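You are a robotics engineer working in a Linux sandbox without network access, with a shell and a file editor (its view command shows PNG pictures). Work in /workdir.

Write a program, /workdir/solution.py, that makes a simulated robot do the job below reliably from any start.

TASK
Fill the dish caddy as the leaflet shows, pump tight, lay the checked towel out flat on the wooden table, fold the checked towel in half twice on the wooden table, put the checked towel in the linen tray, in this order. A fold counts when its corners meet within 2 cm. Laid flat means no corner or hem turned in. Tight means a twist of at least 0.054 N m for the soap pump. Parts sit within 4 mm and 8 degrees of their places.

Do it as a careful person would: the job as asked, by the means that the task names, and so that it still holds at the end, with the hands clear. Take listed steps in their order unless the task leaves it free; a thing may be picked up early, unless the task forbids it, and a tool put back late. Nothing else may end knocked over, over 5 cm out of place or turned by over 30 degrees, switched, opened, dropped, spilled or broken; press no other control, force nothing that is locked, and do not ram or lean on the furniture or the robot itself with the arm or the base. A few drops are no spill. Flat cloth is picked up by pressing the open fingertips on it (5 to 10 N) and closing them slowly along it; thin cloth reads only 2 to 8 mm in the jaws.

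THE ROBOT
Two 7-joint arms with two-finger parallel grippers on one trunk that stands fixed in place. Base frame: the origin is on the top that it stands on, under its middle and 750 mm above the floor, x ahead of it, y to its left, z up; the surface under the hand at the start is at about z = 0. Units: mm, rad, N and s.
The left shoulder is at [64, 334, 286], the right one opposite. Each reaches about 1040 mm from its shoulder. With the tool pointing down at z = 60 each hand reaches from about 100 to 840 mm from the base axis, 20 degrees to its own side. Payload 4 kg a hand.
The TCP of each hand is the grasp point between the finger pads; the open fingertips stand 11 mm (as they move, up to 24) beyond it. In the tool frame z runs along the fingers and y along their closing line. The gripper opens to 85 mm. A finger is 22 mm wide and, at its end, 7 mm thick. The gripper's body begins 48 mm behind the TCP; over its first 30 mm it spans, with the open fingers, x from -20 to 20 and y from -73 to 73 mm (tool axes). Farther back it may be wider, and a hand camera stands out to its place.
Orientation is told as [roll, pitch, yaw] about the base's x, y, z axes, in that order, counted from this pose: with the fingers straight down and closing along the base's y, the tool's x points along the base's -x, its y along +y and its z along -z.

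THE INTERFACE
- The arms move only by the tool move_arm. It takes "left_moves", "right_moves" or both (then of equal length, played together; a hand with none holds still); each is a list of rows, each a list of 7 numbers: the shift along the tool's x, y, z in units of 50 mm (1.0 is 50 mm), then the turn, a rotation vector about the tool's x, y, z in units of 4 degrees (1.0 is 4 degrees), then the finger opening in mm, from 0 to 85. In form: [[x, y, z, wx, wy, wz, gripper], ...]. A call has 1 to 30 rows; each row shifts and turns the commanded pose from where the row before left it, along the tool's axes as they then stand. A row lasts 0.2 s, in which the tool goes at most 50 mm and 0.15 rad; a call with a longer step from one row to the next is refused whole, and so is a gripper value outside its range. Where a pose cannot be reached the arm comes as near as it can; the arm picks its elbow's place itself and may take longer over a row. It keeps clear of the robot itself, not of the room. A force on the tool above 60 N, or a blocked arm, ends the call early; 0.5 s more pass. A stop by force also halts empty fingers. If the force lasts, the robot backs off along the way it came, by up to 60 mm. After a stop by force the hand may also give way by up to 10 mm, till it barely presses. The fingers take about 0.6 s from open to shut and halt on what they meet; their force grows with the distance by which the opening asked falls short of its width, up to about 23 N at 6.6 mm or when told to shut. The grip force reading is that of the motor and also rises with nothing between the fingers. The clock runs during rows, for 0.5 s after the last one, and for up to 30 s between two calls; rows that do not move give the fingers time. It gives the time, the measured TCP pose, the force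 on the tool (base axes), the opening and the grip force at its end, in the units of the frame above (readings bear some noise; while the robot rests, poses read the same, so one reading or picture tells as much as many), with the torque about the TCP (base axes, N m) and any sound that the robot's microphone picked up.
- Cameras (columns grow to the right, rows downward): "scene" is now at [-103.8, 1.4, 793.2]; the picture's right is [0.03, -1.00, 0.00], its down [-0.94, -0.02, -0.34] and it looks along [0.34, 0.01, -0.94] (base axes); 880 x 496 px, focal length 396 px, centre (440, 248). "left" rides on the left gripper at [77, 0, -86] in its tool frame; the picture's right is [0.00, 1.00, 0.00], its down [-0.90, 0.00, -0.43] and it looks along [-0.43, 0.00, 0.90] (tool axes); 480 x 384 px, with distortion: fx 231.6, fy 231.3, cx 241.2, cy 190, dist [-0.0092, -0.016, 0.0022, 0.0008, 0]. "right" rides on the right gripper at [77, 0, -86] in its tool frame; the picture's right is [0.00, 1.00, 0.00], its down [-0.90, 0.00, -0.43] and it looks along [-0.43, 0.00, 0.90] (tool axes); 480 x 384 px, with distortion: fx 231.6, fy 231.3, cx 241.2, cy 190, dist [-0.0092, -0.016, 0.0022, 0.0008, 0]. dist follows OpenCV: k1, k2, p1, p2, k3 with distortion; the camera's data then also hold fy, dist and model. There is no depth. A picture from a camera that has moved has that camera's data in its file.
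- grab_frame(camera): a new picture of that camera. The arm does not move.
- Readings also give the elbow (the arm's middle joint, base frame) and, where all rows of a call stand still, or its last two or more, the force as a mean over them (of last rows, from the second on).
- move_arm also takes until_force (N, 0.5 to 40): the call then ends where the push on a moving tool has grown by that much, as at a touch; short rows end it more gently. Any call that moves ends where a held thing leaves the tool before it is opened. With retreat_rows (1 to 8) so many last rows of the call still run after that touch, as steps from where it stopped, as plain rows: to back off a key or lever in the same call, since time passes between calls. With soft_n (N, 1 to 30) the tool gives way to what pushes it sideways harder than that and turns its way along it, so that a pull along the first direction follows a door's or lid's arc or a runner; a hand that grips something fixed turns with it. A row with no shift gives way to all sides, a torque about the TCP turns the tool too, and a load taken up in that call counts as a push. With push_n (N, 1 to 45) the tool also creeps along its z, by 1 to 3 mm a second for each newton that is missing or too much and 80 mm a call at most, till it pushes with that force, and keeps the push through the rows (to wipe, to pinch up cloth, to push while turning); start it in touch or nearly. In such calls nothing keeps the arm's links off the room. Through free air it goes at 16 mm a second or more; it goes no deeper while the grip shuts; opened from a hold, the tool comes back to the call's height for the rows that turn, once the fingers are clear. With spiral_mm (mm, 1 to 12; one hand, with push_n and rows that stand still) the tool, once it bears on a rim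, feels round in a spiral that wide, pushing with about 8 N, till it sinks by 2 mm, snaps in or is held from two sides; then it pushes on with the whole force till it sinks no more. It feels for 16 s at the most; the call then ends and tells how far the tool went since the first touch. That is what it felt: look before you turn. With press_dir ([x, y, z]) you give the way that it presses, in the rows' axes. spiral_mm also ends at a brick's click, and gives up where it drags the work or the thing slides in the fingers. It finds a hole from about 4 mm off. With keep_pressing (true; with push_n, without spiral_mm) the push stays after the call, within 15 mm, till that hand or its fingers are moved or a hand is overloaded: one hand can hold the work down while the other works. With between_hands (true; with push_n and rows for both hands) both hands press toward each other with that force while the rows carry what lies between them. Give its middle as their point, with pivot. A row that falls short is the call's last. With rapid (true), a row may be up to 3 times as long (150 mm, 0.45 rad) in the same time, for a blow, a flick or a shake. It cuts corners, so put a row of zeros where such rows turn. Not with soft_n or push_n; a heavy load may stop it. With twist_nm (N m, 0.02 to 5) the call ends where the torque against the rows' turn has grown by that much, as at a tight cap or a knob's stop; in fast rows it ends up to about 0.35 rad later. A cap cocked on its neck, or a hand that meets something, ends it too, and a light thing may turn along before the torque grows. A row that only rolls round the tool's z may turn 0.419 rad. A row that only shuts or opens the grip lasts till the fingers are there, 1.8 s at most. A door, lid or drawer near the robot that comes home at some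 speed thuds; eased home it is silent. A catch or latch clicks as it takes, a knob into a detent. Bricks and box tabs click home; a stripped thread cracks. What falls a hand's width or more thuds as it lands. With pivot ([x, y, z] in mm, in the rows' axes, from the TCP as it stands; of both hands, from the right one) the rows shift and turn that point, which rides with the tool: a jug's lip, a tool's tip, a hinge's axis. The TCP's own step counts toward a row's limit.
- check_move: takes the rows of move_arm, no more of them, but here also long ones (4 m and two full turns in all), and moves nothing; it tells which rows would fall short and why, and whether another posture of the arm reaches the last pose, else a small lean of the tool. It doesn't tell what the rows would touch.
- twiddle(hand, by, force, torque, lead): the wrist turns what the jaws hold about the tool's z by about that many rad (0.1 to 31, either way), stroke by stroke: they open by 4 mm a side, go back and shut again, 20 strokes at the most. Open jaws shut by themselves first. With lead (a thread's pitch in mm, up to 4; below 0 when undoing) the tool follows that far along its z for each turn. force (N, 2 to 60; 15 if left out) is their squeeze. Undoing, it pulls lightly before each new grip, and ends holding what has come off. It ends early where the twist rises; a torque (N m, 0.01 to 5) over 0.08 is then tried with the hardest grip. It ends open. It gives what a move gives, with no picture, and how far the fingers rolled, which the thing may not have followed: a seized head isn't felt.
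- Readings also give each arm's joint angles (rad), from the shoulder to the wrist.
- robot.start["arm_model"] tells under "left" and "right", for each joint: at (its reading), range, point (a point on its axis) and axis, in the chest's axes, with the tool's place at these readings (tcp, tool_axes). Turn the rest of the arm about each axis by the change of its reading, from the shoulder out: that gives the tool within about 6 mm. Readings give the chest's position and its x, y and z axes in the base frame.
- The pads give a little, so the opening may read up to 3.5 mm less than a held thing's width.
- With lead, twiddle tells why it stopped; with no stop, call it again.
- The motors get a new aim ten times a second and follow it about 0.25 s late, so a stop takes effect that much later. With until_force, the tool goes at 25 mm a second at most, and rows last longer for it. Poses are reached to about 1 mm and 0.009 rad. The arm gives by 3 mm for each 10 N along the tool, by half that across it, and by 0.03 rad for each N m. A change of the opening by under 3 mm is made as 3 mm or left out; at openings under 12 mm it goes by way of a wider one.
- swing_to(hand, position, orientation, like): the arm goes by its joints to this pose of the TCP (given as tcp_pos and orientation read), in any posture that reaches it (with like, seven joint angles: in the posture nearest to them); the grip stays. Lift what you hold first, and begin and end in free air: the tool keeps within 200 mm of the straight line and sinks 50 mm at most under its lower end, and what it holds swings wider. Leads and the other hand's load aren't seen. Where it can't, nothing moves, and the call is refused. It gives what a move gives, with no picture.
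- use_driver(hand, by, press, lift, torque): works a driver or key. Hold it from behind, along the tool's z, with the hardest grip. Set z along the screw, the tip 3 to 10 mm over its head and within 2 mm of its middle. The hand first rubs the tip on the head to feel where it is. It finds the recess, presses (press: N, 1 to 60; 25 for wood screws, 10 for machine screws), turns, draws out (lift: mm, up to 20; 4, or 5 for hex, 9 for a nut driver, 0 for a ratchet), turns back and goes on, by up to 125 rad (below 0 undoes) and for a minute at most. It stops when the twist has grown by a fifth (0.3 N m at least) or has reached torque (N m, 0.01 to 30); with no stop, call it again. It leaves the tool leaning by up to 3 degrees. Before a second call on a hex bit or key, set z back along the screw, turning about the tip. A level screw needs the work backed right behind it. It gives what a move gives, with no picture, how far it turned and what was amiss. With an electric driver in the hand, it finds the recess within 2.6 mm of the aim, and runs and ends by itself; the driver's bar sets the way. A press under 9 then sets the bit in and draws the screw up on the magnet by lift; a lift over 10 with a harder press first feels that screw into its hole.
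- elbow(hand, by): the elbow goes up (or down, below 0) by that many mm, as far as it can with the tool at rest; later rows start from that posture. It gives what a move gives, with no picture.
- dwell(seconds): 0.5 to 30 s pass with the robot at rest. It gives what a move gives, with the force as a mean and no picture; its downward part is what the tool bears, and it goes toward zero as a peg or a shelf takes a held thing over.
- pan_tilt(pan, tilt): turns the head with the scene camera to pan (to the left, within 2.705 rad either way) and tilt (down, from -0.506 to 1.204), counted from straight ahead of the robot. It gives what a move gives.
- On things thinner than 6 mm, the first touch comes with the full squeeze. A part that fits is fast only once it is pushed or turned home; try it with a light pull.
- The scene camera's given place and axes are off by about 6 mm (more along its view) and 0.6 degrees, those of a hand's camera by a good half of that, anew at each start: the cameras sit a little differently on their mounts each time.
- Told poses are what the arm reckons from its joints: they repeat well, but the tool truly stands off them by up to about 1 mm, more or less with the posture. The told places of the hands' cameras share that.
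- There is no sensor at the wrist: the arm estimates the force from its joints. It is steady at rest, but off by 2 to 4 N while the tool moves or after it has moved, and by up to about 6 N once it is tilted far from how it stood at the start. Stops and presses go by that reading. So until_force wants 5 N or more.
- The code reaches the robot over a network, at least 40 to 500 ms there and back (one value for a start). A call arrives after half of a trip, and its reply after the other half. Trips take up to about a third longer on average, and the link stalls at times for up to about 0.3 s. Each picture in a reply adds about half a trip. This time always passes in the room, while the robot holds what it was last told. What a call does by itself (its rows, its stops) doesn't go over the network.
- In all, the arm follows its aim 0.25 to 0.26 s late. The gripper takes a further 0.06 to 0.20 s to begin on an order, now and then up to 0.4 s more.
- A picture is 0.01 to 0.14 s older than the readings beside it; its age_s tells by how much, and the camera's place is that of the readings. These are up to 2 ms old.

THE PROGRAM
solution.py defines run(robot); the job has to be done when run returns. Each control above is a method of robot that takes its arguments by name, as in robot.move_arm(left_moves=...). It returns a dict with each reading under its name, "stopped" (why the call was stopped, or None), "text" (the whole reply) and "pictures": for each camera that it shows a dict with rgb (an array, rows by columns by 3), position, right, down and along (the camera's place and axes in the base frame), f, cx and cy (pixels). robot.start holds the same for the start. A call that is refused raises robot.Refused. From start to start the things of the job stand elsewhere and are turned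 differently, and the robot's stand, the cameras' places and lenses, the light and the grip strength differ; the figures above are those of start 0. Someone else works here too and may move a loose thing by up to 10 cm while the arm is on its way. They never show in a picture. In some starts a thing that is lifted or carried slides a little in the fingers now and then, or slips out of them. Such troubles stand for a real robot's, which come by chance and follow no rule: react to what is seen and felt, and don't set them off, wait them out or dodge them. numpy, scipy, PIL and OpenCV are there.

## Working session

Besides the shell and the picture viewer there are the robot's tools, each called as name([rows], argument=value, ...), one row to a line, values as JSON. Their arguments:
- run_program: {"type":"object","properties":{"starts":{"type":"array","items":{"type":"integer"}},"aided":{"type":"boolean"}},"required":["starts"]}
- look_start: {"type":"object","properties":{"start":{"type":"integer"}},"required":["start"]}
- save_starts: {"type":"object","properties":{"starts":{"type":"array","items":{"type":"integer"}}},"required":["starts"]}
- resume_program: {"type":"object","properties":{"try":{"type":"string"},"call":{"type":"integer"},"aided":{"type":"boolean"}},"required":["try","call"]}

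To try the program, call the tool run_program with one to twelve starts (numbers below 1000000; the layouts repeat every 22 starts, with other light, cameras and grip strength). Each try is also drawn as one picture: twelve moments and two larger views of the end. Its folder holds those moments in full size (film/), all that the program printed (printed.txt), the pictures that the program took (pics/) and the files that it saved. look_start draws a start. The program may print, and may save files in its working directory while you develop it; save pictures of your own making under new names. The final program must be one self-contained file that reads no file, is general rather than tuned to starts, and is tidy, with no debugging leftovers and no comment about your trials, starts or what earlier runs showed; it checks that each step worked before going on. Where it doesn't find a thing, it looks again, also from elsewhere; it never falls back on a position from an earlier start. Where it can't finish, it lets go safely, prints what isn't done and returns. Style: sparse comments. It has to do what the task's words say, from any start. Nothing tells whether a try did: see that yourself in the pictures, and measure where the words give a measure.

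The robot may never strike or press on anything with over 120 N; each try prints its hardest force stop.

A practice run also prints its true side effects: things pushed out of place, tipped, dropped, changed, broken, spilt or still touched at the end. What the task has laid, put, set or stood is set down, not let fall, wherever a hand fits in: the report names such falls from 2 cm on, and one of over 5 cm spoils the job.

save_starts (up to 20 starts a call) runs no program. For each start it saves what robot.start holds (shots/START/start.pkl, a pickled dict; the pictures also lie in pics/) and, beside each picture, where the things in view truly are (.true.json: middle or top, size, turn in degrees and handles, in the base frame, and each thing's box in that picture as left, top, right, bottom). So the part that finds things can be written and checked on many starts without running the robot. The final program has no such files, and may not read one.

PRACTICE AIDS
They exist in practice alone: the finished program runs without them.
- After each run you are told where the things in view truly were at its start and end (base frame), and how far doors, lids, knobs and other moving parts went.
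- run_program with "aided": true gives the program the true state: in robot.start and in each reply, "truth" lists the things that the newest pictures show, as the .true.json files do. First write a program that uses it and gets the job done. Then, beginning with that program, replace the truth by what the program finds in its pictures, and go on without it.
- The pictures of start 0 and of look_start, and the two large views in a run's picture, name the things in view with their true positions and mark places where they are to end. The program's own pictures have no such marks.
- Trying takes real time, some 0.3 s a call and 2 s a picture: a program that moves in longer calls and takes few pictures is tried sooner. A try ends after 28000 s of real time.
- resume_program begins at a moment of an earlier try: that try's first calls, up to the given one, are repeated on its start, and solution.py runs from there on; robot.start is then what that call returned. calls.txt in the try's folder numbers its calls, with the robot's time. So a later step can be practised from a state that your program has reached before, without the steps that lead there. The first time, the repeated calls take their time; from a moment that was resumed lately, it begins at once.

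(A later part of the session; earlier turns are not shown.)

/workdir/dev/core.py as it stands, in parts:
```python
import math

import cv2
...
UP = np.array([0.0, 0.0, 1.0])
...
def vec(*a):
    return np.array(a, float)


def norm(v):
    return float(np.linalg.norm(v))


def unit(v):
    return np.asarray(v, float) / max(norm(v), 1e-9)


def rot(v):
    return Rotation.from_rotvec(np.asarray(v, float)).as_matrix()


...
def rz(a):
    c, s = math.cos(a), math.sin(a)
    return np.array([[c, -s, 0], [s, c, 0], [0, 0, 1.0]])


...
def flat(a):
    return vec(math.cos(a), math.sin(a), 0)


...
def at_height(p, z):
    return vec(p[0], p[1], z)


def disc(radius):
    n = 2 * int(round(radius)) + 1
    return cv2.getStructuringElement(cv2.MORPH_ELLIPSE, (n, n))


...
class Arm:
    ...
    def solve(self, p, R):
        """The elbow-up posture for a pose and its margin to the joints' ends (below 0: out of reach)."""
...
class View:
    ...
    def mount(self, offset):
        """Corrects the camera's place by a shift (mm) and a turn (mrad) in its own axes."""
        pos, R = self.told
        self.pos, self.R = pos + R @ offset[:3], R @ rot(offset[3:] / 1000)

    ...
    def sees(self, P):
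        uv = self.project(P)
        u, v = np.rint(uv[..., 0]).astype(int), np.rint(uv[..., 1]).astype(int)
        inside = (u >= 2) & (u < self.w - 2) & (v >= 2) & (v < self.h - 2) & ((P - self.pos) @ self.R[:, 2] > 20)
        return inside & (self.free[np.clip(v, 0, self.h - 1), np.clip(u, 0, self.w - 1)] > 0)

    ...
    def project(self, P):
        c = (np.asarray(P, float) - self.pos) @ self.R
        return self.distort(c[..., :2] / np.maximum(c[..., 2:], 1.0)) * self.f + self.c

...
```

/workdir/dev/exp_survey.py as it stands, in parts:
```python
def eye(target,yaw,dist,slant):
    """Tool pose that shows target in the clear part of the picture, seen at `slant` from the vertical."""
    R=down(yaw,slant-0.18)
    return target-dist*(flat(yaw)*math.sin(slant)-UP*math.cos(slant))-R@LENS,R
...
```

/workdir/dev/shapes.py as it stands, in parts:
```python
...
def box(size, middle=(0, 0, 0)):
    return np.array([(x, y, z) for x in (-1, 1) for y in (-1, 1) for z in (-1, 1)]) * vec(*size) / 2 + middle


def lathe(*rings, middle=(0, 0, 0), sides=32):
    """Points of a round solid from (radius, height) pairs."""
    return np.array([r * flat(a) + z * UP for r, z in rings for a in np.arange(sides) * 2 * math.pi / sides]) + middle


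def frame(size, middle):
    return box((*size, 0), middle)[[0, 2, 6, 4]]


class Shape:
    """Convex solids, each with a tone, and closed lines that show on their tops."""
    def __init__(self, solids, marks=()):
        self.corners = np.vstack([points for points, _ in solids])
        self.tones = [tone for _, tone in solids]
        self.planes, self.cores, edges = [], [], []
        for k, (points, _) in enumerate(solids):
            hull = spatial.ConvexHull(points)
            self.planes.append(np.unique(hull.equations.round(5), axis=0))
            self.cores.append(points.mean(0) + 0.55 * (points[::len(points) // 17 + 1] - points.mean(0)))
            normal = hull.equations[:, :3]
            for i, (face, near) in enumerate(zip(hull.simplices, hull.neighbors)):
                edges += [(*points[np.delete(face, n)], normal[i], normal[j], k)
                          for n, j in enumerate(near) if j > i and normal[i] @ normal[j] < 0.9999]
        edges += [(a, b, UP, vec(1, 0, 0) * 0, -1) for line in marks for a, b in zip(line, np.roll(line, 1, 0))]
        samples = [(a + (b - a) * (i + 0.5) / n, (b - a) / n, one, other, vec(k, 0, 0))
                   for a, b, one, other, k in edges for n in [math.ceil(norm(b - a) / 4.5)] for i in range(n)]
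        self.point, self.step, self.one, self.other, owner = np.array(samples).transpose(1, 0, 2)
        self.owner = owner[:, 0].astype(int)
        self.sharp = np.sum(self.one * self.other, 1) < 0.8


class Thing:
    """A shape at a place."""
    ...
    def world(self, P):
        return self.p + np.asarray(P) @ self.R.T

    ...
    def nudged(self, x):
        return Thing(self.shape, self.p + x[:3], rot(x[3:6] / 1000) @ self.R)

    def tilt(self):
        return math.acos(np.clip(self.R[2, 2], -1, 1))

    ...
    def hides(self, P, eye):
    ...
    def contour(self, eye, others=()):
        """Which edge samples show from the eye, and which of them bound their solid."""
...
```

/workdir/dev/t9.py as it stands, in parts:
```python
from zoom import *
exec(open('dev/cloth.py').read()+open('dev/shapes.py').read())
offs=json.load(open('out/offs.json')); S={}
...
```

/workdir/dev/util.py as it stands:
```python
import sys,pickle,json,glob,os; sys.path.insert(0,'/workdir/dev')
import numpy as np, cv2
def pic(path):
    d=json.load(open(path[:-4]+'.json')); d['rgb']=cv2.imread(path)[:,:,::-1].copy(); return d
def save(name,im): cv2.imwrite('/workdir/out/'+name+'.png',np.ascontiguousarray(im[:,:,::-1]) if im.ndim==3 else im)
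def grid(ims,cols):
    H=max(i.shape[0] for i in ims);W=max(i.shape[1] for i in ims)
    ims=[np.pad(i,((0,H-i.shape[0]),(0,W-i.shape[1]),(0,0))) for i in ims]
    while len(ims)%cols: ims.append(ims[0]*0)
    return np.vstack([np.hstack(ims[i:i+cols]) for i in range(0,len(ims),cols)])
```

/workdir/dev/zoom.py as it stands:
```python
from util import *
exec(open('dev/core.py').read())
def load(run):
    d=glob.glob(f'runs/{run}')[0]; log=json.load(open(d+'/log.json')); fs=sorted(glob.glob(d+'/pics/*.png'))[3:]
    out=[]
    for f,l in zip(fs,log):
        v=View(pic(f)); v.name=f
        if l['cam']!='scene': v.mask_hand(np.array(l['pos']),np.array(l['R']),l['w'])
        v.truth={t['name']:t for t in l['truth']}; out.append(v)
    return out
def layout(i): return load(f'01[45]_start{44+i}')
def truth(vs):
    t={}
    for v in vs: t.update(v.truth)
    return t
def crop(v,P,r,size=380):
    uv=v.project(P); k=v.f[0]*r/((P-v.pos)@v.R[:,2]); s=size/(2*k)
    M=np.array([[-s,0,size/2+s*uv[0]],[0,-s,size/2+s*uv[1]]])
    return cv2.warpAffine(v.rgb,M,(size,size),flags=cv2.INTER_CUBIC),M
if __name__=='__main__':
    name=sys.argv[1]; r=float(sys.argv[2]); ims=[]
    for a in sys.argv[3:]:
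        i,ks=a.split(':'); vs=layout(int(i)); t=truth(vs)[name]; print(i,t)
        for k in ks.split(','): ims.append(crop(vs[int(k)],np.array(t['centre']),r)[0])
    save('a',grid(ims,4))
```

```bash
cd /workdir; python3 - <<'E'
s=open('dev/shapes.py').read()
s=s.replace("edges += [(a, b, UP, vec(1, 0, 0) * 0, -1)","edges += [(a, b, UP, 0 * UP, -1)")
s+='''

def ramp(x, low, high):
    return np.clip((x - low) / (high - low), 0, 1)


@functools.lru_cache(maxsize=16)
def features(view):
    """A picture's shades for finding edges, and how much each pixel looks like each tone."""
    c = cv2.GaussianBlur(view.rgb.astype(np.float32), (0, 0), 0.6)
    log = np.log(c + 8)
    light, red, yellow, blue = log.mean(2), log[..., 0] - log[..., 1], log[..., 1] - log[..., 2], log[..., 2].copy()
    grey = ramp(yellow, 0.3, 0.18) * ramp(red, 0.35, 0.2)
    return {"shades": np.dstack([c.mean(2), c[..., 0] - c[..., 1], c[..., 2] - c[..., 1]]),
            "grey": grey,
            "cream": ramp(light - np.median(light[view.free > 0]), 0, 0.35) * grey,
            "white": ramp(cv2.morphologyEx(blue, cv2.MORPH_TOPHAT, disc(9)), 0.1, 0.4) * grey,
            "black": ramp(light, 4.5, 3.8) * ramp(red, 0.5, 0.3),
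            "wood": ramp(yellow, 0.14, 0.26) * ramp(red, 0.65, 0.5),
            "pink": ramp(red, 0.18, 0.32) * ramp(yellow, 0.12, 0.02),
            "orange": ramp(red, 0.36, 0.56) * ramp(yellow, 0.05, 0.2)}


def pick(image, uv):
    uv = uv.astype(np.float32)
    return cv2.remap(image, uv[..., 0], uv[..., 1], cv2.INTER_LINEAR)


class Match:
    """A thing's contour in a picture, each sample snapped to the best edge across it."""

    def __init__(self, thing, view, reach, others=()):
        s, f = thing.shape, features(view)
        index, bounding = thing.contour(view.pos, others)
        seen = view.sees(thing.world(s.point[index]))
        index, bounding = index[seen], bounding[seen]
        self.view, self.own = view, s.point[index]
        P = thing.world(self.own)
        self.uv = view.project(P)
        t = view.project(P + s.step[index] @ thing.R.T) - self.uv
        length = np.linalg.norm(t, axis=1) + 1e-6
        t /= length[:, None]
        self.normal = np.c_[t[:, 1], -t[:, 0]]
        inside = view.project(thing.world(np.array([c.mean(0) for c in s.cores])[s.owner[index]]))
        self.normal *= np.sign(np.sum(self.normal * (self.uv - inside), 1) + 1e-9)[:, None]
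        self.length = length * ((P - view.pos) @ view.R[:, 2]) / view.f[0]
        self.off = self.strength = np.zeros(len(index))
        if not len(index):
            return
        steps = np.arange(-reach - 1.5, reach + 1.6, 0.5)
        line = self.uv[:, None] + steps[:, None] * self.normal[:, None]
        shades = sum(pick(f["shades"], line + a * t[:, None]) for a in (-1, 0, 1)) / 3
        edge = np.linalg.norm(shades[:, 2:] - shades[:, :-2], axis=2) / (shades[..., 0].mean(1, keepdims=True) + 15)
        liking = np.sqrt(edge) * np.exp(-(steps[1:-1] / reach) ** 2)
        for k, tone in enumerate(s.tones):
            rows = bounding & (s.owner[index] == k)
            if rows.any():
                within, without = (pick(f[tone], line[rows, 1:-1] + d * self.normal[rows, None]) for d in (-1.5, 1.5))
                liking[rows] *= 0.3 + 0.3 * within + np.maximum(within - without, 0)
        peak = (edge[:, 1:-1] >= edge[:, 2:]) & (edge[:, 1:-1] >= edge[:, :-2])
        k = np.argmax(liking[:, 1:-1] * peak, 1) + 1
        a, b, c = (edge[np.arange(len(k)), k + d] for d in (-1, 0, 1))
        self.off = np.clip(steps[k + 1] + 0.25 * (a - c) / np.minimum(a - 2 * b + c, -1e-9), -reach, reach)
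        self.strength = peak.any(1) * b * b / (b * b + 0.05 ** 2)

    def misses(self, thing):
        return np.sum((self.view.project(thing.world(self.own)) - self.uv) * self.normal, 1) - self.off


def settle(place, spread, views, others=(), reaches=(6, 4, 3, 2, 1.5)):
    """The parameters x, each of a likely size `spread`, with which the thing place(x) fits the pictures."""
    x, spread = np.zeros(len(spread)), np.array(spread, float)
    for reach in reaches:
        matches = [Match(place(x), view, reach, others) for view in views]
        weight = np.concatenate([m.strength * m.length for m in matches]) / 30
        misses = [np.concatenate([m.misses(thing) for m in matches])
                  for thing in map(place, [x, *(x + np.eye(len(x)) * 1e-3)])]
        r, J, dx = misses[0], (np.array(misses[1:]) - misses[0]).T / 1e-3, 0 * x
        for _ in range(5):
            w = weight / (1 + ((r + J @ dx) / (reach / 2.5)) ** 2) ** 2
            dx = -np.linalg.solve(J.T @ (J * w[:, None]) + np.diag(spread ** -2), J.T @ (w * r) + x / spread ** 2)
        x = x + dx
    return rate(place(x), views, others)


def rate(thing, views, others=()):
    """Scores a thing from 0 to 1 by the edges and tones at its place."""
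    matches = [Match(thing, view, 2, others) for view in views]
    length = np.concatenate([m.length for m in matches])
    edges = length @ np.concatenate([m.strength * np.exp(-m.off ** 2) for m in matches]) / (length.sum() + 40)
    tones = []
    for core, tone in zip(thing.shape.cores, thing.shape.tones):
        P, values = thing.world(core), []
        for view in views:
            seen = view.sees(P) & ~np.any([o.hides(P, view.pos) for o in others], 0)
            values += list(pick(features(view)[tone], view.project(P)[None])[0][seen])
        tones += [np.mean(values)] if values else []
    thing.score = float(edges * math.sqrt(np.mean(tones))) if tones else 0.0
    return thing


def refine(thing, views, others=(), spread=(10, 10, 6, 150, 150, 200)):
    return settle(thing.nudged, spread, views, others)


class Evidence:
    """The edges and tones of several pictures, gathered in a block of space over the table."""

    STOREY, WAYS = 4.0, 8

    def __init__(self, views, low, high, tones, res=2.5, top=108):
        self.low, self.res = vec(*low[:2], 0), res
        self.grid = np.stack(np.meshgrid(*(np.arange(a, b, res) for a, b in zip(low, high)), [0.0], indexing="ij"), -1)[:, :, 0]
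        levels = np.arange(0, top, self.STOREY)
        self.edges = np.zeros((len(levels), self.WAYS, *self.grid.shape[:2]), np.float32)
        self.tones = {tone: np.zeros_like(self.edges[:, 0]) for tone in tones}
        for k, z in enumerate(levels):
            count = np.zeros(self.grid.shape[:2], np.float32)
            for view in views:
                uv, seen = view.project(self.grid + z * UP), view.sees(self.grid + z * UP)
                shades = pick(features(view)["shades"], uv)
                gx, gy = (g / (cv2.blur(shades[..., 0], (5, 5))[..., None] + 15) for g in np.gradient(shades, axis=(0, 1)))
                xx, yy, xy = ((a * b).sum(2) for a, b in ((gx, gx), (gy, gy), (gx, gy)))
                for way in range(self.WAYS):
                    a = 2 * math.pi * way / self.WAYS
                    across = np.maximum((yy - xx) * math.cos(a) - 2 * xy * math.sin(a) - 0.5 * (xx + yy), 0)
                    self.edges[k, way] += seen * cv2.dilate(across / (across + 0.06 ** 2 + 0.1 * (xx + yy)), disc(1))
                for tone in tones:
                    self.tones[tone][k] += seen * pick(features(view)[tone], uv)
                count += seen
            for volume in (self.edges, *self.tones.values()):
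                volume[k] /= np.maximum(count, min(2, len(views)))

    def gather(self, layers, P, weights):
        total = np.zeros(self.grid.shape[:2], np.float32)
        nx, ny = total.shape
        for layer, (i, j), w in zip(layers, np.rint(P[:, :2] / self.res).astype(int), weights / np.sum(weights)):
            if abs(i) < nx and abs(j) < ny:
                total[max(-i, 0):nx - max(i, 0), max(-j, 0):ny - max(j, 0)] += \\
                    w * layer[max(i, 0):nx + min(i, 0), max(j, 0):ny + min(j, 0)]
        return total

    def level(self, P):
        return np.clip(np.rint(P[:, 2] / self.STOREY).astype(int), 0, len(self.edges) - 1)

    def guesses(self, shape, rests, count):
        """The likeliest poses of a shape among its ways to rest: (axes, turns about the vertical, floors)."""
        found = []
        for rest, yaws, floors in rests:
            index = Thing(shape, R=rest).contour(UP * 5000)[0]
            step = shape.step[index] @ rest.T
            index = index[np.abs(step[:, 2]) < 0.7 * np.linalg.norm(step, axis=1)]
            index = index[::len(index) // 90 + 1]
            for yaw, floor in itertools.product(yaws, floors):
                R = rz(yaw) @ rest
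                thing = Thing(shape, UP * (floor - (shape.corners @ R[2]).min()), R)
                P, step = thing.world(shape.point[index]), shape.step[index] @ R.T
                ways = np.rint(np.arctan2(step[:, 1], step[:, 0]) / math.pi * self.WAYS).astype(int) % self.WAYS
                score = self.gather([self.edges[k, w] for k, w in zip(self.level(P), ways)], P, np.linalg.norm(step, axis=1))
                cores = [(thing.world(core[::2]), tone) for core, tone in zip(shape.cores, shape.tones)]
                P = np.vstack([core for core, _ in cores])
                score *= self.gather([self.tones[tone][k] for core, tone in cores for k in self.level(core)], P, np.ones(len(P)))
                for _ in range(2):
                    i, j = np.unravel_index(np.argmax(score), score.shape)
                    found.append(Thing(shape, thing.p + self.grid[i, j], R))
                    found[-1].score = float(score[i, j])
                    score[max(i - 6, 0):i + 7, max(j - 6, 0):j + 7] = 0
        best = []
        for thing in sorted(found, key=lambda t: -t.score):
            if len(best) < count and sum(norm(thing.p - b.p) < 20 for b in best) < 0.6 * count:
                best.append(thing)
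        return best
'''
open('dev/shapes.py','w').write(s)
s=open('dev/core.py').read().replace("import math\n","import functools\nimport itertools\nimport math\n",1); open('dev/core.py','w').write(s)
E
cat > dev/parts.py <<'E'


# ---------------------------------------------------------------- the caddy and its parts

def turns(period, step):
    return np.radians(np.arange(0, period, step))


def tipped(degrees, roll=0):
    return rot([0, math.radians(degrees), 0]) @ rz(math.radians(roll))


def rounded(half, radius, heights):
    """Points of a square prism with round edges."""
    return np.array([(half - radius) * np.sign(flat(a)) + radius * flat(a) + z * UP
                     for z in heights for a in (np.arange(16) + 0.5) * math.pi / 8])


RING, SLOT, POCKET = vec(0, -64.5, 14), vec(0, -4.3, 14), vec(0, 67.9, 14)
FLOORS = (0, 8)
STATION = Shape([(box((320, 220, 8), (105.4, 0, 4)), "grey"), (box((78, 126.5, 28), (0, 35.75, 22)), "cream"),
                 (box((78, 71.5, 6), (0, -63.25, 11)), "cream"), (lathe((32.3, 0), (32.3, 13.8), middle=RING), "cream"),
                 (box((24, 24, 62), (130, 75, 39)), "grey")],
                [frame((67, 31), SLOT + 22 * UP), frame((48.2, 48.2), POCKET + 22 * UP), lathe((28.3, 13.8), middle=RING)])
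CUP = Shape([(lathe((27.5, -15), (27.5, 15)), "grey")], [lathe((25.3, 15))])
BRUSH = Shape([(lathe((21.5, -33), (21.5, -8)), "wood"), (lathe((22, -8), (22, 3)), "wood"),
               (lathe((12, 3), (15, 14), (16, 27), (10, 33)), "wood")])
SPONGE = Shape([(box((64, 28, 52)), "pink")])
FLASK = Shape([(rounded(23, 4, (-48.5, 34.5)), "orange"), (lathe((12, 34.5), (12, 48.5)), "orange")], [lathe((8.5, 48.5))])
PUMP = Shape([(lathe((15, -9.5), (15, 9.5), sides=20), "black"), (lathe((4, 9.5), (4, 25), sides=12), "black"),
              (lathe((8.3, 25), (8.3, 35), sides=16), "black"), (box((24, 6, 6), (20, 0, 31)), "black"),
              (lathe((2.7, -69), (2.7, -9.5), sides=12), "white")])
RESTS = {
    CUP: [(tipped(0), [0], FLOORS), (tipped(15), turns(360, 45), [0]), (tipped(90), turns(360, 15), FLOORS),
          (tipped(180), [0], FLOORS)],
    BRUSH: [(tipped(0), [0], FLOORS), (tipped(19), turns(360, 30), [0]), (tipped(90), turns(360, 15), FLOORS),
            (tipped(180), [0], FLOORS)],
    SPONGE: [(tipped(*t), turns(180, 10), FLOORS) for t in ((0, 0), (90, 0), (90, 90))] +
            [(tipped(t, roll), turns(360, 12), [0]) for t, roll in ((14, 90), (10, 0))],
    FLASK: [(tipped(0), turns(90, 10), FLOORS), (tipped(12), turns(360, 15), [0]), (tipped(90), turns(360, 10), FLOORS)],
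    PUMP: [(tipped(t, roll), turns(360, 8), FLOORS) for t in (80, 92, 113) for roll in (-70, 70)] +
          [(tipped(90, 180), turns(360, 8), FLOORS)]}
E
cat > dev/t10.py <<'E'
from zoom import *
import time
exec(open('dev/cloth.py').read()+open('dev/shapes.py').read()+open('dev/parts.py').read())
offs=json.load(open('out/offs.json'))
NAMES={'drip cup':CUP,'palm brush':BRUSH,'dish sponge':SPONGE,'soap flask':FLASK,'soap pump':PUMP}
def overlay(v,things,P,r,size=480):
    im,M=crop(v,P,r,size)
    for th in things:
        idx,sil=th.contour(v.pos,[o for o in things if o is not th])
        for u,s in zip(v.project(th.world(th.shape.point[idx]))@M[:,:2].T+M[:,2],sil): cv2.circle(im,(int(u[0]*4),int(u[1]*4)),3,(255,0,0) if s else (0,255,0),-1,cv2.LINE_AA,2)
    return im
def setup(i):
    vs=layout(i); t=truth(vs); x=np.array(offs[str(i)])
    for v in vs[1:]: v.mount(x[6:])
    return vs,t,Thing(STATION,at_height(t['dish caddy']['centre'],0)).nudged(x[:6]),x
def middle(th): c=th.shape.corners; return th.world((c.min(0)+c.max(0))/2)
if __name__=='__main__':
  np.set_printoptions(precision=1,suppress=True,linewidth=200); res={}
  for i in eval(sys.argv[1]):
    vs,t,st,x=setup(i); use=[vs[k] for k in (2,3,4,7)]; t0=time.time()
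    ev=Evidence(use,st.p[:2]+(-10,-230),st.p[:2]+(340,250),('grey','wood','pink','orange','black','white')); line=f'{i}'; others=[st]
    for n in ('soap flask','dish sponge','soap pump','drip cup','palm brush'):
        sh=NAMES[n]; gs=ev.guesses(sh,RESTS[sh],8); fs=sorted([refine(g,use,others) for g in gs],key=lambda f:-f.score); b=fs[0]; others.append(b)
        wrong=max([f.score for f in fs if norm(f.p-b.p)>15],default=0); e=middle(b)-t[n]['centre']-x[:3]
        dt=math.degrees(b.tilt())-t[n]['tilt']; res[i,n]=(b.p,b.R)
        line+=f" | {b.score:.2f}/{wrong:.2f} {norm(e):.1f} {dt:.0f}"+('!!' if norm(e)>3 or abs(dt)>6 else '')
    print(line,round(time.time()-t0),flush=True)
  pickle.dump(res,open('out/res%s.pkl'%sys.argv[2],'wb'))
E
export OMP_NUM_THREADS=1 OPENBLAS_NUM_THREADS=1; python3 dev/t10.py 'range(0,11)' a > out/1.txt & python3 dev/t10.py 'range(11,22)' b > out/2.txt; wait; cat out/1.txt out/2.txt
```

```text
0 | 0.42/0.24 8.6 1!! | 0.42/0.24 2.1 -5 | 0.53/0.19 0.9 1 | 0.57/0.46 1.0 178!! | 0.51/0.25 1.7 1 5
1 | 0.47/0.38 4.4 -1!! | 0.71/0.18 3.0 4!! | 0.65/0.35 0.4 0 | 0.66/0.33 1.4 179!! | 0.58/0.33 9.3 168!! 5
2 | 0.50/0.24 8.4 1!! | 0.61/0.25 1.9 2 | 0.46/0.22 1.4 -1 | 0.61/0.31 1.6 -1 | 0.46/0.30 0.2 0 5
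3 | 0.44/0.27 7.5 7!! | 0.60/0.00 5.4 1!! | 0.45/0.23 1.1 1 | 0.59/0.32 3.2 153!! | 0.58/0.28 0.9 1 5
4 | 0.51/0.26 7.6 4!! | 0.64/0.41 1.9 2 | 0.64/0.30 1.0 0 | 0.59/0.33 2.4 3 | 0.50/0.27 1.0 0 4
5 | 0.41/0.23 8.0 7!! | 0.67/0.33 3.7 2!! | 0.36/0.28 2.2 4 | 0.66/0.28 3.4 178!! | 0.47/0.24 0.4 -0 4
6 | 0.55/0.46 3.0 -2!! | 0.70/0.34 1.9 1 | 0.61/0.28 1.3 3 | 0.69/0.31 3.6 178!! | 0.66/0.31 0.5 1 5
7 | 0.42/0.20 7.5 1!! | 0.64/0.38 3.6 2!! | 0.51/0.23 1.1 -1 | 0.71/0.31 2.5 177!! | 0.52/0.21 0.8 1 5
8 | 0.51/0.24 8.1 1!! | 0.61/0.31 4.5 1!! | 0.64/0.29 0.7 0 | 0.65/0.49 5.1 180!! | 0.59/0.26 1.6 1 5
9 | 0.47/0.24 6.8 0!! | 0.57/0.26 2.9 2 | 0.57/0.28 0.9 1 | 0.66/0.53 1.5 -2 | 0.50/0.27 1.5 1 5
10 | 0.49/0.21 7.3 1!! | 0.62/0.34 3.2 1!! | 0.70/0.33 0.9 1 | 0.70/0.46 1.1 -1 | 0.52/0.25 1.1 0 5
11 | 0.51/0.19 7.4 2!! | 0.73/0.20 3.5 1!! | 0.40/0.21 1.4 0 | 0.68/0.51 2.7 178!! | 0.53/0.18 3.3 3!! 5
12 | 0.49/0.27 6.4 7!! | 0.56/0.18 3.8 -0!! | 0.64/0.30 0.4 1 | 0.68/0.38 0.7 179!! | 0.59/0.30 2.5 2 5
13 | 0.47/0.27 8.9 2!! | 0.60/0.40 3.4 -3!! | 0.62/0.26 1.1 1 | 0.67/0.33 4.0 179!! | 0.53/0.33 1.2 -4 5
14 | 0.51/0.25 8.1 7!! | 0.62/0.37 4.0 2!! | 0.52/0.30 1.0 0 | 0.79/0.38 1.9 179!! | 0.59/0.26 1.6 -0 5
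15 | 0.42/0.19 7.1 6!! | 0.62/0.39 5.5 0!! | 0.55/0.29 3.5 2!! | 0.67/0.37 1.4 179!! | 0.61/0.26 0.4 0 5
16 | 0.46/0.22 7.9 1!! | 0.67/0.33 4.8 2!! | 0.67/0.24 0.6 -1 | 0.64/0.33 3.2 179!! | 0.53/0.25 0.6 0 5
17 | 0.48/0.23 7.0 2!! | 0.62/0.35 2.3 1 | 0.54/0.30 1.2 0 | 0.60/0.50 0.8 156!! | 0.53/0.25 0.8 1 5
18 | 0.50/0.21 7.1 1!! | 0.73/0.31 2.8 2 | 0.53/0.28 1.0 1 | 0.77/0.53 1.6 178!! | 0.53/0.25 1.5 0 5
19 | 0.49/0.37 4.4 -3!! | 0.42/0.18 3.0 -3!! | 0.46/0.24 0.5 0 | 0.61/0.27 2.0 179!! | 0.57/0.25 0.4 0 5
20 | 0.50/0.25 7.3 0!! | 0.68/0.22 5.2 1!! | 0.65/0.29 1.0 -0 | 0.63/0.50 0.7 2 | 0.66/0.20 1.3 0 5
21 | 0.50/0.27 7.5 6!! | 0.54/0.25 2.9 3 | 0.57/0.28 1.3 2 | 0.70/0.37 0.8 180!! | 0.64/0.25 1.0 1 5
```

```bash
cd /workdir; cat > dev/t11.py <<'E'
from t10 import *
res={**pickle.load(open('out/resa.pkl','rb')),**pickle.load(open('out/resb.pkl','rb'))}
ims=[]
for a in sys.argv[1:]:
    n,i,ks=a.split(':'); n=[k for k in NAMES if n in k][0]; i=int(i); vs,t,st,x=setup(i); th=Thing(NAMES[n],*res[i,n]); print(n,i,middle(th).round(1),t[n])
    ims+=[overlay(vs[int(k)],[th],middle(th),norm(th.shape.corners.max(0)-th.shape.corners.min(0))*.6,380) for k in ks.split(',')]
save('a',grid(ims,4))
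E
python3 dev/t11.py flask:14:2,4,8,10 sponge:15:2,3,4,7 cup:14:2,3,4,7
```

```text
soap flask 14 [ 349.1 -571.4   49. ] {'name': 'soap flask', 'centre': [349.0, -572.0, 57.0], 'size': [46.0, 46.0, 97.0], 'yaw': 132.0, 'tilt': 0, 'foot_top_z': [8.0, 105.0]}
dish sponge 15 [ 390.7 -650.4   28.6] {'name': 'dish sponge', 'centre': [391.0, -649.0, 34.0], 'size': [28.0, 64.0, 52.0], 'yaw': 178.0, 'tilt': 0, 'foot_top_z': [8.0, 60.0]}
drip cup 14 [ 466.  -588.6   24.8] {'name': 'drip cup', 'centre': [467.0, -589.0, 23.0], 'size': [55.0, 55.0, 30.0], 'yaw': 174.0, 'tilt': 0, 'foot_top_z': [8.0, 38.0]}
```

View /workdir/out/a.png

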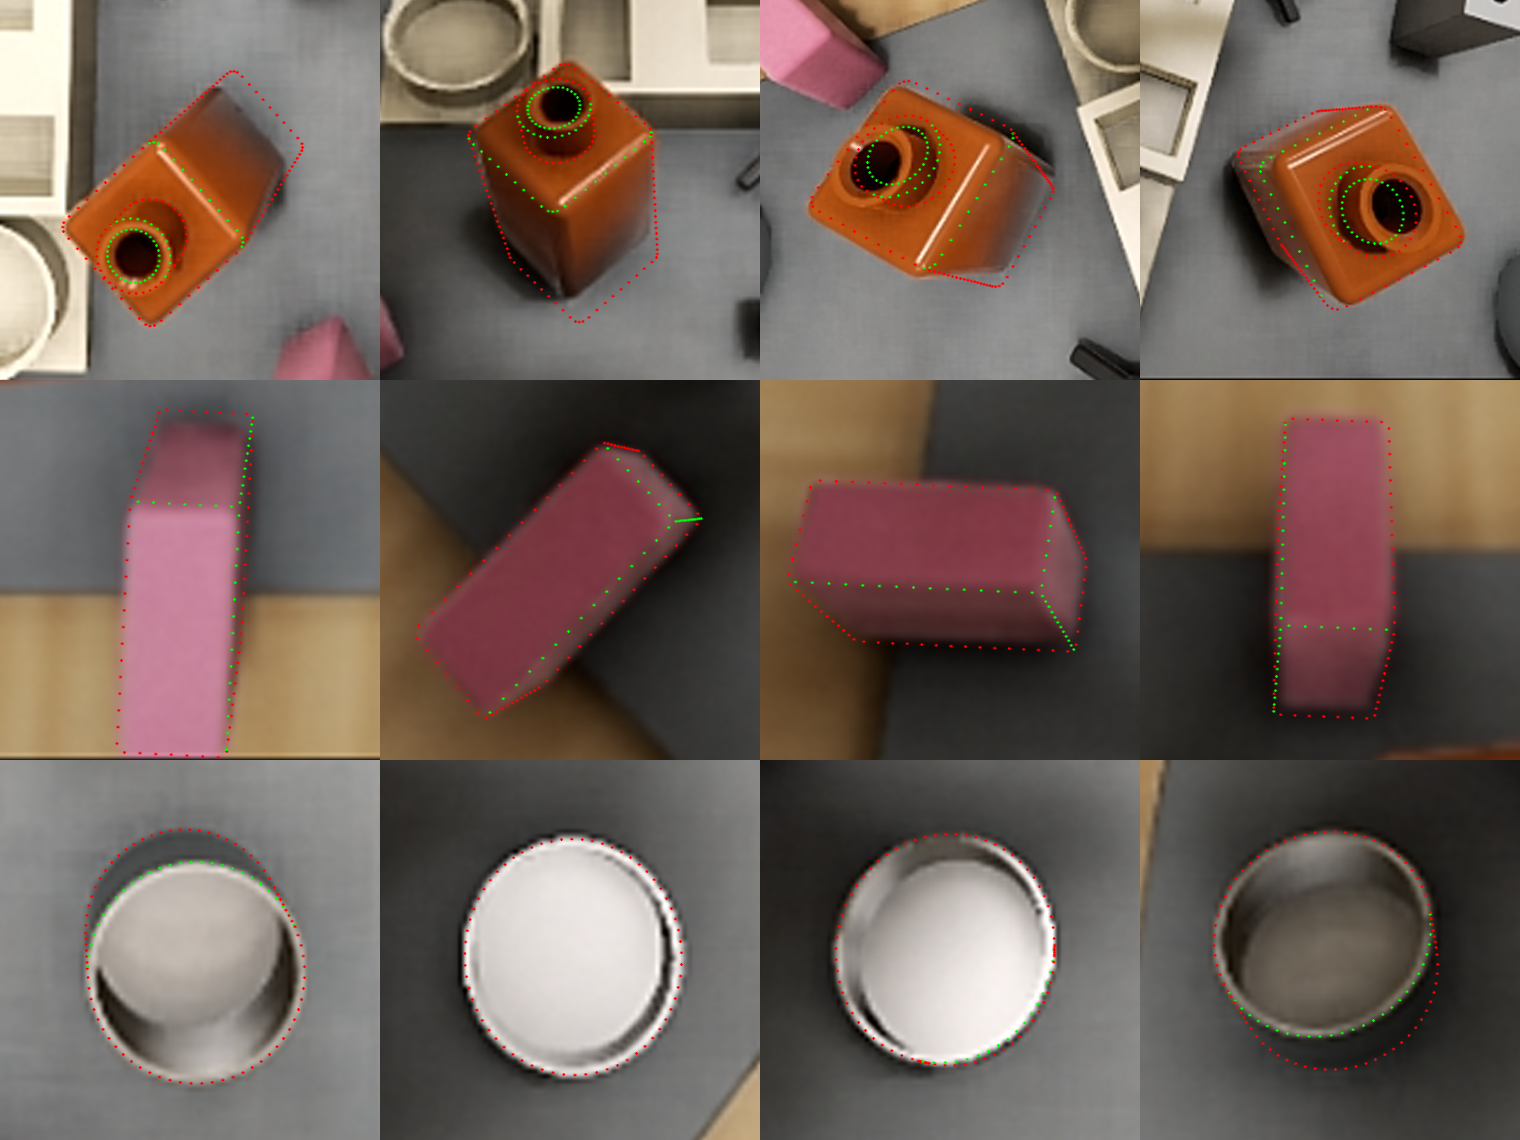

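```bash
cd /workdir; cat > dev/t12.py <<'E'
from t10 import *
features=functools.lru_cache(maxsize=200)(features.__wrapped__)
import t10; t10.features=features
res={**pickle.load(open('out/resa.pkl','rb')),**pickle.load(open('out/resb.pkl','rb'))}
def rbox(size,r):
    s=vec(*size); return np.vstack([box(s-2*r*(1-np.eye(3)[k])) for k in range(3)])
M={'soap flask':(lambda d:Shape([(rounded(d[0],d[1],(-48.5,d[2])),'orange'),(lathe((d[3],d[2]),(d[3],d[5])),'orange')],[lathe((d[4],d[5]))]),[22.5,3,31,11.5,8,48.5]),
 'dish sponge':(lambda d:Shape([(box(d[:3]),'pink')]),[62,27,50]),
 'drip cup':(lambda d:Shape([(lathe((d[3],-15),(d[0],d[1])),'grey')],[lathe((d[2],d[1]))]),[27.5,15,25,27.5]),
 'palm brush':(lambda d:Shape([(lathe((d[0],-33),(d[0],d[1])),'wood'),(lathe((d[2],d[1]),(d[2],d[3])),'wood'),(lathe((d[4],d[3]),(d[5],14),(d[6],d[7]),(d[8],d[9])),'wood')]),[21.5,-8,22,3,12,15,16,27,10,33]),
 'soap pump':(lambda d:Shape([(lathe((d[0],-d[1]),(d[0],d[1]),sides=20),'black'),(lathe((d[2],d[1]),(d[2],d[3]),sides=12),'black'),(lathe((d[4],d[3]),(d[4],d[5]),sides=16),'black'),(box((d[6]-8,d[7],d[7]),(d[6]/2+4,0,d[8])),'black'),(lathe((d[9],d[10]),(d[9],-d[1]),sides=12),'white')]),[15,9.5,4,25,8.3,35,32,6,31,2.7,-69])}
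n=[k for k in NAMES if sys.argv[1] in k][0]; f,d=M[n]; d=np.array(d,float); data=[]
for i in (2,3,6,8,9,10,13,14,16,18,19,20):
    vs,t,st,x=setup(i); c=t[n]; p,R=res[i,n]
    if n!='soap pump':
        if c['tilt']==0: 
            p=np.array(c['centre'])+x[:3]; p[2]=c['foot_top_z'][0]+c['size'][2]/2; R=rz(math.radians(c['yaw']+90))
        elif n!='palm brush': continue
    data.append([p,R,[v for v in vs[1:] if v.sees(p)],st])
def score(d):
    sh=f(d); tot=0
    for p,R,vs,st in data:
        ms=[Match(Thing(sh,p,R),v,2) for v in vs]; L=np.concatenate([m.length for m in ms])
        tot+=L@np.concatenate([m.strength*np.exp(-m.off**2) for m in ms])/L.sum()
    return tot/len(data)
best=score(d); print(best)
for step in (1.5,1.5,.7,.7,.3):
    for k in range(len(d)):
        for s in (step,-step):
            e=d.copy(); e[k]+=s; sc=score(e)
            if sc>best: best,d=sc,e; break
    for a in data:
        th=refine(Thing(f(d),a[0],a[1]),a[2],spread=(2,2,2,30,30,30) if n=='soap pump' else (1,1,.01,.1,.1,10)); a[0],a[1]=th.p,th.R
    best=score(d)
print(n,round(best,3),d.round(1))
save(sys.argv[1],grid([overlay(v,[Thing(f(d),p,R)],p,55 if 'p' not in n[-4:] else 70,300) for p,R,vs,st in data[-5:] for v in [min(vs,key=lambda v:norm(v.pos-p))]],5))
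E
export OMP_NUM_THREADS=1 OPENBLAS_NUM_THREADS=1; (python3 dev/t12.py flask; python3 dev/t12.py sponge;  python3 dev/t12.py brush) > out/1.txt & (python3 dev/t12.py cup; python3 dev/t12.py pump) > out/2.txt; wait; cat out/1.txt out/2.txt;  python3 -c "
import cv2,numpy as np
cv2.imwrite('out/a.png',np.vstack([cv2.imread('out/'+x+'.png') for x in ('flask','sponge','brush','cup','pump')]))"
```

```text
0.5166482273708821
soap flask 0.62 [22.5  4.5 29.5 10.8  6.8 47.5]
0.6520786731446894
dish sponge 0.721 [62.7 27.  47.5]
0.5537452724339578
palm brush 0.647 [ 21.1 -10.6  22.    0.    9.4  15.7  16.   27.   10.   33.3]
0.5438778985361901
drip cup 0.63 [27.8 16.5 25.4 26.7]
0.6577488069781353
soap pump 0.721 [ 14.6   8.7   4.3  25.3   8.6  34.7  32.    6.7  31.    2.7 -68.3]
```

View /workdir/out/a.png

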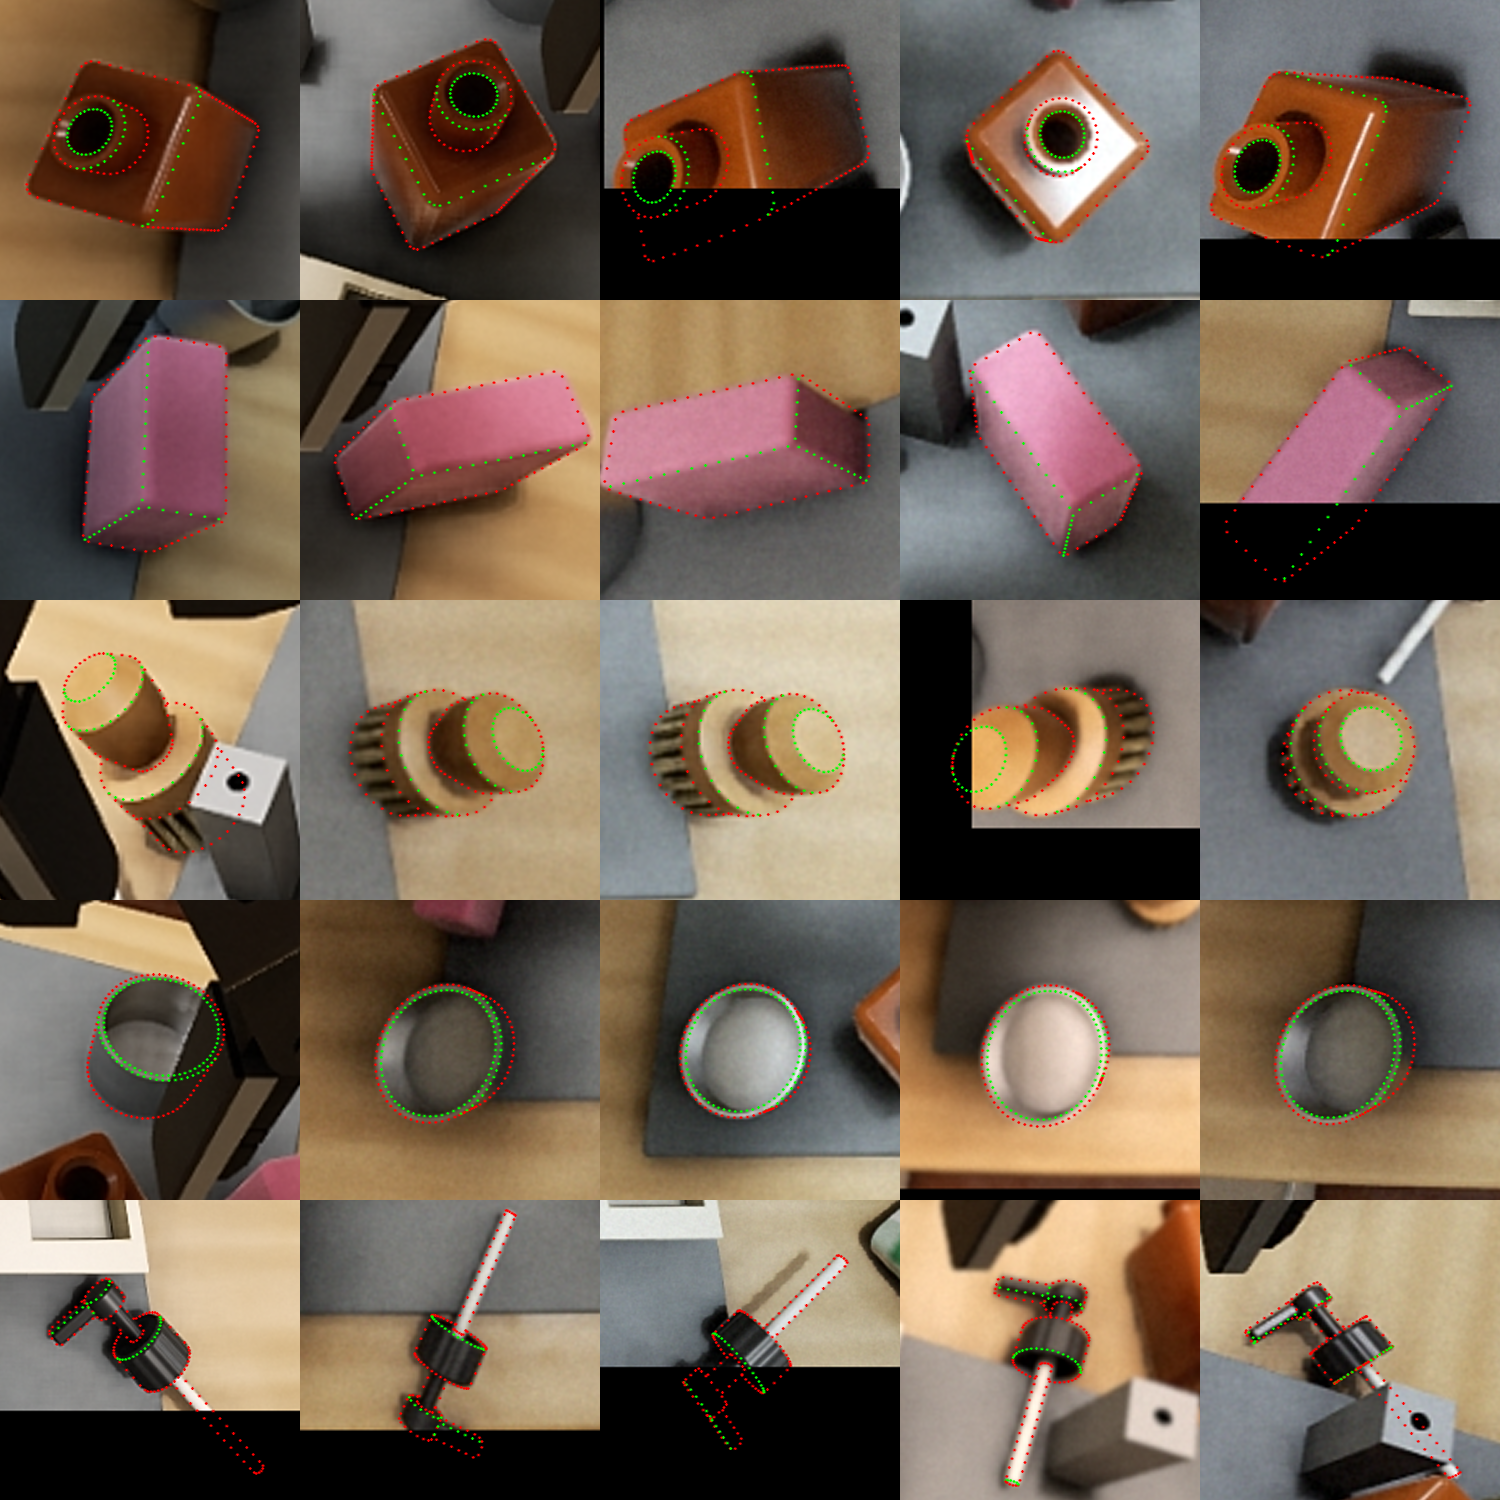

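```bash
cd /workdir; python3 - <<'E'
s=open('dev/parts.py').read()
a=s.index('def rounded'); b=s.index('RING, SLOT')
s=s[:a]+s[b:]
a=s.index('CUP = '); b=s.index('RESTS = ')
s=s[:a]+'''CUP = Shape([(lathe((27.2, -15), (27.7, 15.4)), "grey")], [lathe((25.3, 15.4))])
BRUSH = Shape([(lathe((21.2, -33), (21.2, -10.5)), "wood"), (lathe((22, -10.5), (22, 0)), "wood"),
               (lathe((9.5, 0), (15.6, 14), (16, 27), (10, 33)), "wood")])
SPONGE = Shape([(pillow((63.6, 27.6, 51.4), 3.5), "pink")])
FLASK = Shape([(pillow((45.8, 45.8, 80), 4, (0, 0, -8.5)), "orange"), (lathe((11, 31.5), (11, 48.2)), "orange")],
              [lathe((7, 48.2))])
PUMP = Shape([(lathe((14.7, -8.8), (14.7, 8.8), sides=20), "black"), (lathe((4.2, 8.8), (4.2, 25.3), sides=12), "black"),
              (lathe((8.6, 25.3), (8.6, 34.7), sides=16), "black"), (box((24, 6.5, 6.5), (20, 0, 31)), "black"),
              (lathe((2.7, -68.5), (2.7, -8.8), sides=12), "white")])
'''+s[b:]
s=s.replace('''(tipped(90), turns(360, 15), FLOORS),
          (tipped(180), [0], FLOORS)],
    BRUSH''','''(tipped(90), turns(360, 15), FLOORS)],
    BRUSH''').replace('''(tipped(90), turns(360, 15), FLOORS),
            (tipped(180), [0], FLOORS)],''','''(tipped(90), turns(360, 15), FLOORS)],''')
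open('dev/parts.py','w').write(s)
s=open('dev/shapes.py').read()
s=s.replace('''def frame(''','''def pillow(size, radius, middle=(0, 0, 0)):
    """Points of a box with round edges."""
    return np.array([c + radius * unit(np.sign(c) * d) for c in box(vec(*size) - 2 * radius)
                     for d in itertools.product((0, 1), repeat=3) if any(d)]) + middle


def frame(''')
s=s.replace("points[::len(points) // 17 + 1]","points[::len(points) // 17 | 1]")
open('dev/shapes.py','w').write(s)
E
export OMP_NUM_THREADS=1 OPENBLAS_NUM_THREADS=1; python3 dev/t10.py 'range(0,11)' a > out/1.txt & python3 dev/t10.py 'range(11,22)' b > out/2.txt; wait; cat out/1.txt out/2.txt
```

```text
0 | 0.58/0.30 1.8 1 | 0.62/0.22 1.5 -1 | 0.57/0.20 1.0 1 | 0.55/0.44 0.9 2 | 0.52/0.22 0.8 0 6
1 | 0.65/0.31 0.7 0 | 0.69/0.31 0.5 1 | 0.68/0.37 0.3 0 | 0.58/0.36 1.3 2 | 0.63/0.37 0.9 1 6
2 | 0.59/0.23 0.8 0 | 0.62/0.33 1.5 1 | 0.49/0.25 0.8 -0 | 0.61/0.32 1.2 -0 | 0.57/0.25 0.4 0 6
3 | 0.56/0.28 1.8 0 | 0.65/0.28 0.9 1 | 0.48/0.24 1.2 1 | 0.52/0.29 1.4 -1 | 0.60/0.29 0.7 0 6
4 | 0.60/0.29 0.6 0 | 0.68/0.36 1.1 2 | 0.66/0.30 0.7 -0 | 0.60/0.35 2.2 2 | 0.65/0.25 0.9 0 5
5 | 0.57/0.21 1.1 0 | 0.63/0.37 1.2 2 | 0.38/0.24 2.1 2 | 0.50/0.29 0.8 2 | 0.56/0.25 0.3 0 5
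6 | 0.59/0.43 2.1 -2 | 0.66/0.32 1.1 1 | 0.63/0.25 1.5 2 | 0.65/0.33 0.7 1 | 0.67/0.32 0.7 1 5
7 | 0.56/0.19 0.8 0 | 0.64/0.30 1.6 1 | 0.54/0.25 1.6 -1 | 0.62/0.41 1.5 2 | 0.55/0.23 1.1 1 6
8 | 0.62/0.21 1.3 1 | 0.66/0.23 0.8 1 | 0.67/0.30 0.6 0 | 0.64/0.49 1.4 2 | 0.63/0.24 0.8 0 5
9 | 0.59/0.20 0.8 0 | 0.75/0.34 1.5 3 | 0.60/0.28 0.9 1 | 0.67/0.53 1.2 -1 | 0.55/0.27 0.5 0 6
10 | 0.59/0.21 1.6 1 | 0.70/0.28 0.8 2 | 0.73/0.32 0.9 1 | 0.70/0.50 0.9 -1 | 0.67/0.23 0.9 0 5
11 | 0.62/0.19 2.2 1 | 0.69/0.28 1.8 0 | 0.44/0.23 1.3 -0 | 0.67/0.50 1.5 1 | 0.62/0.27 0.7 0 6
12 | 0.60/0.24 1.5 1 | 0.65/0.16 0.9 -1 | 0.66/0.24 0.4 1 | 0.64/0.39 1.3 1 | 0.66/0.30 0.7 1 6
13 | 0.62/0.27 1.5 0 | 0.68/0.41 0.9 -2 | 0.65/0.27 0.8 1 | 0.67/0.38 1.4 1 | 0.66/0.32 1.0 -0 5
14 | 0.62/0.27 0.7 0 | 0.66/0.27 1.3 1 | 0.56/0.32 1.3 0 | 0.71/0.37 1.5 0 | 0.73/0.24 1.5 -0 5
15 | 0.61/0.22 0.6 0 | 0.64/0.34 0.6 1 | 0.56/0.29 3.8 1!! | 0.57/0.36 1.2 1 | 0.63/0.20 0.4 0 6
16 | 0.56/0.20 0.9 1 | 0.67/0.35 0.4 1 | 0.72/0.24 0.6 -1 | 0.60/0.34 1.7 1 | 0.65/0.25 0.7 0 5
17 | 0.53/0.20 1.0 1 | 0.68/0.30 1.0 1 | 0.56/0.29 1.0 0 | 0.54/0.49 1.1 -1 | 0.57/0.27 0.6 1 5
18 | 0.56/0.18 1.3 0 | 0.72/0.41 1.6 1 | 0.55/0.21 0.8 0 | 0.74/0.53 1.5 1 | 0.66/0.26 1.5 0 6
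19 | 0.55/0.43 0.7 -1 | 0.62/0.24 0.4 -1 | 0.50/0.26 0.6 0 | 0.48/0.29 0.1 1 | 0.58/0.30 0.5 1 5
20 | 0.64/0.25 1.2 0 | 0.68/0.32 0.4 2 | 0.68/0.31 0.8 -0 | 0.62/0.51 1.9 0 | 0.66/0.20 0.5 0 6
21 | 0.63/0.25 1.2 0 | 0.75/0.36 1.5 2 | 0.58/0.27 15.1 0!! | 0.66/0.37 1.0 1 | 0.67/0.26 1.0 1 6
```

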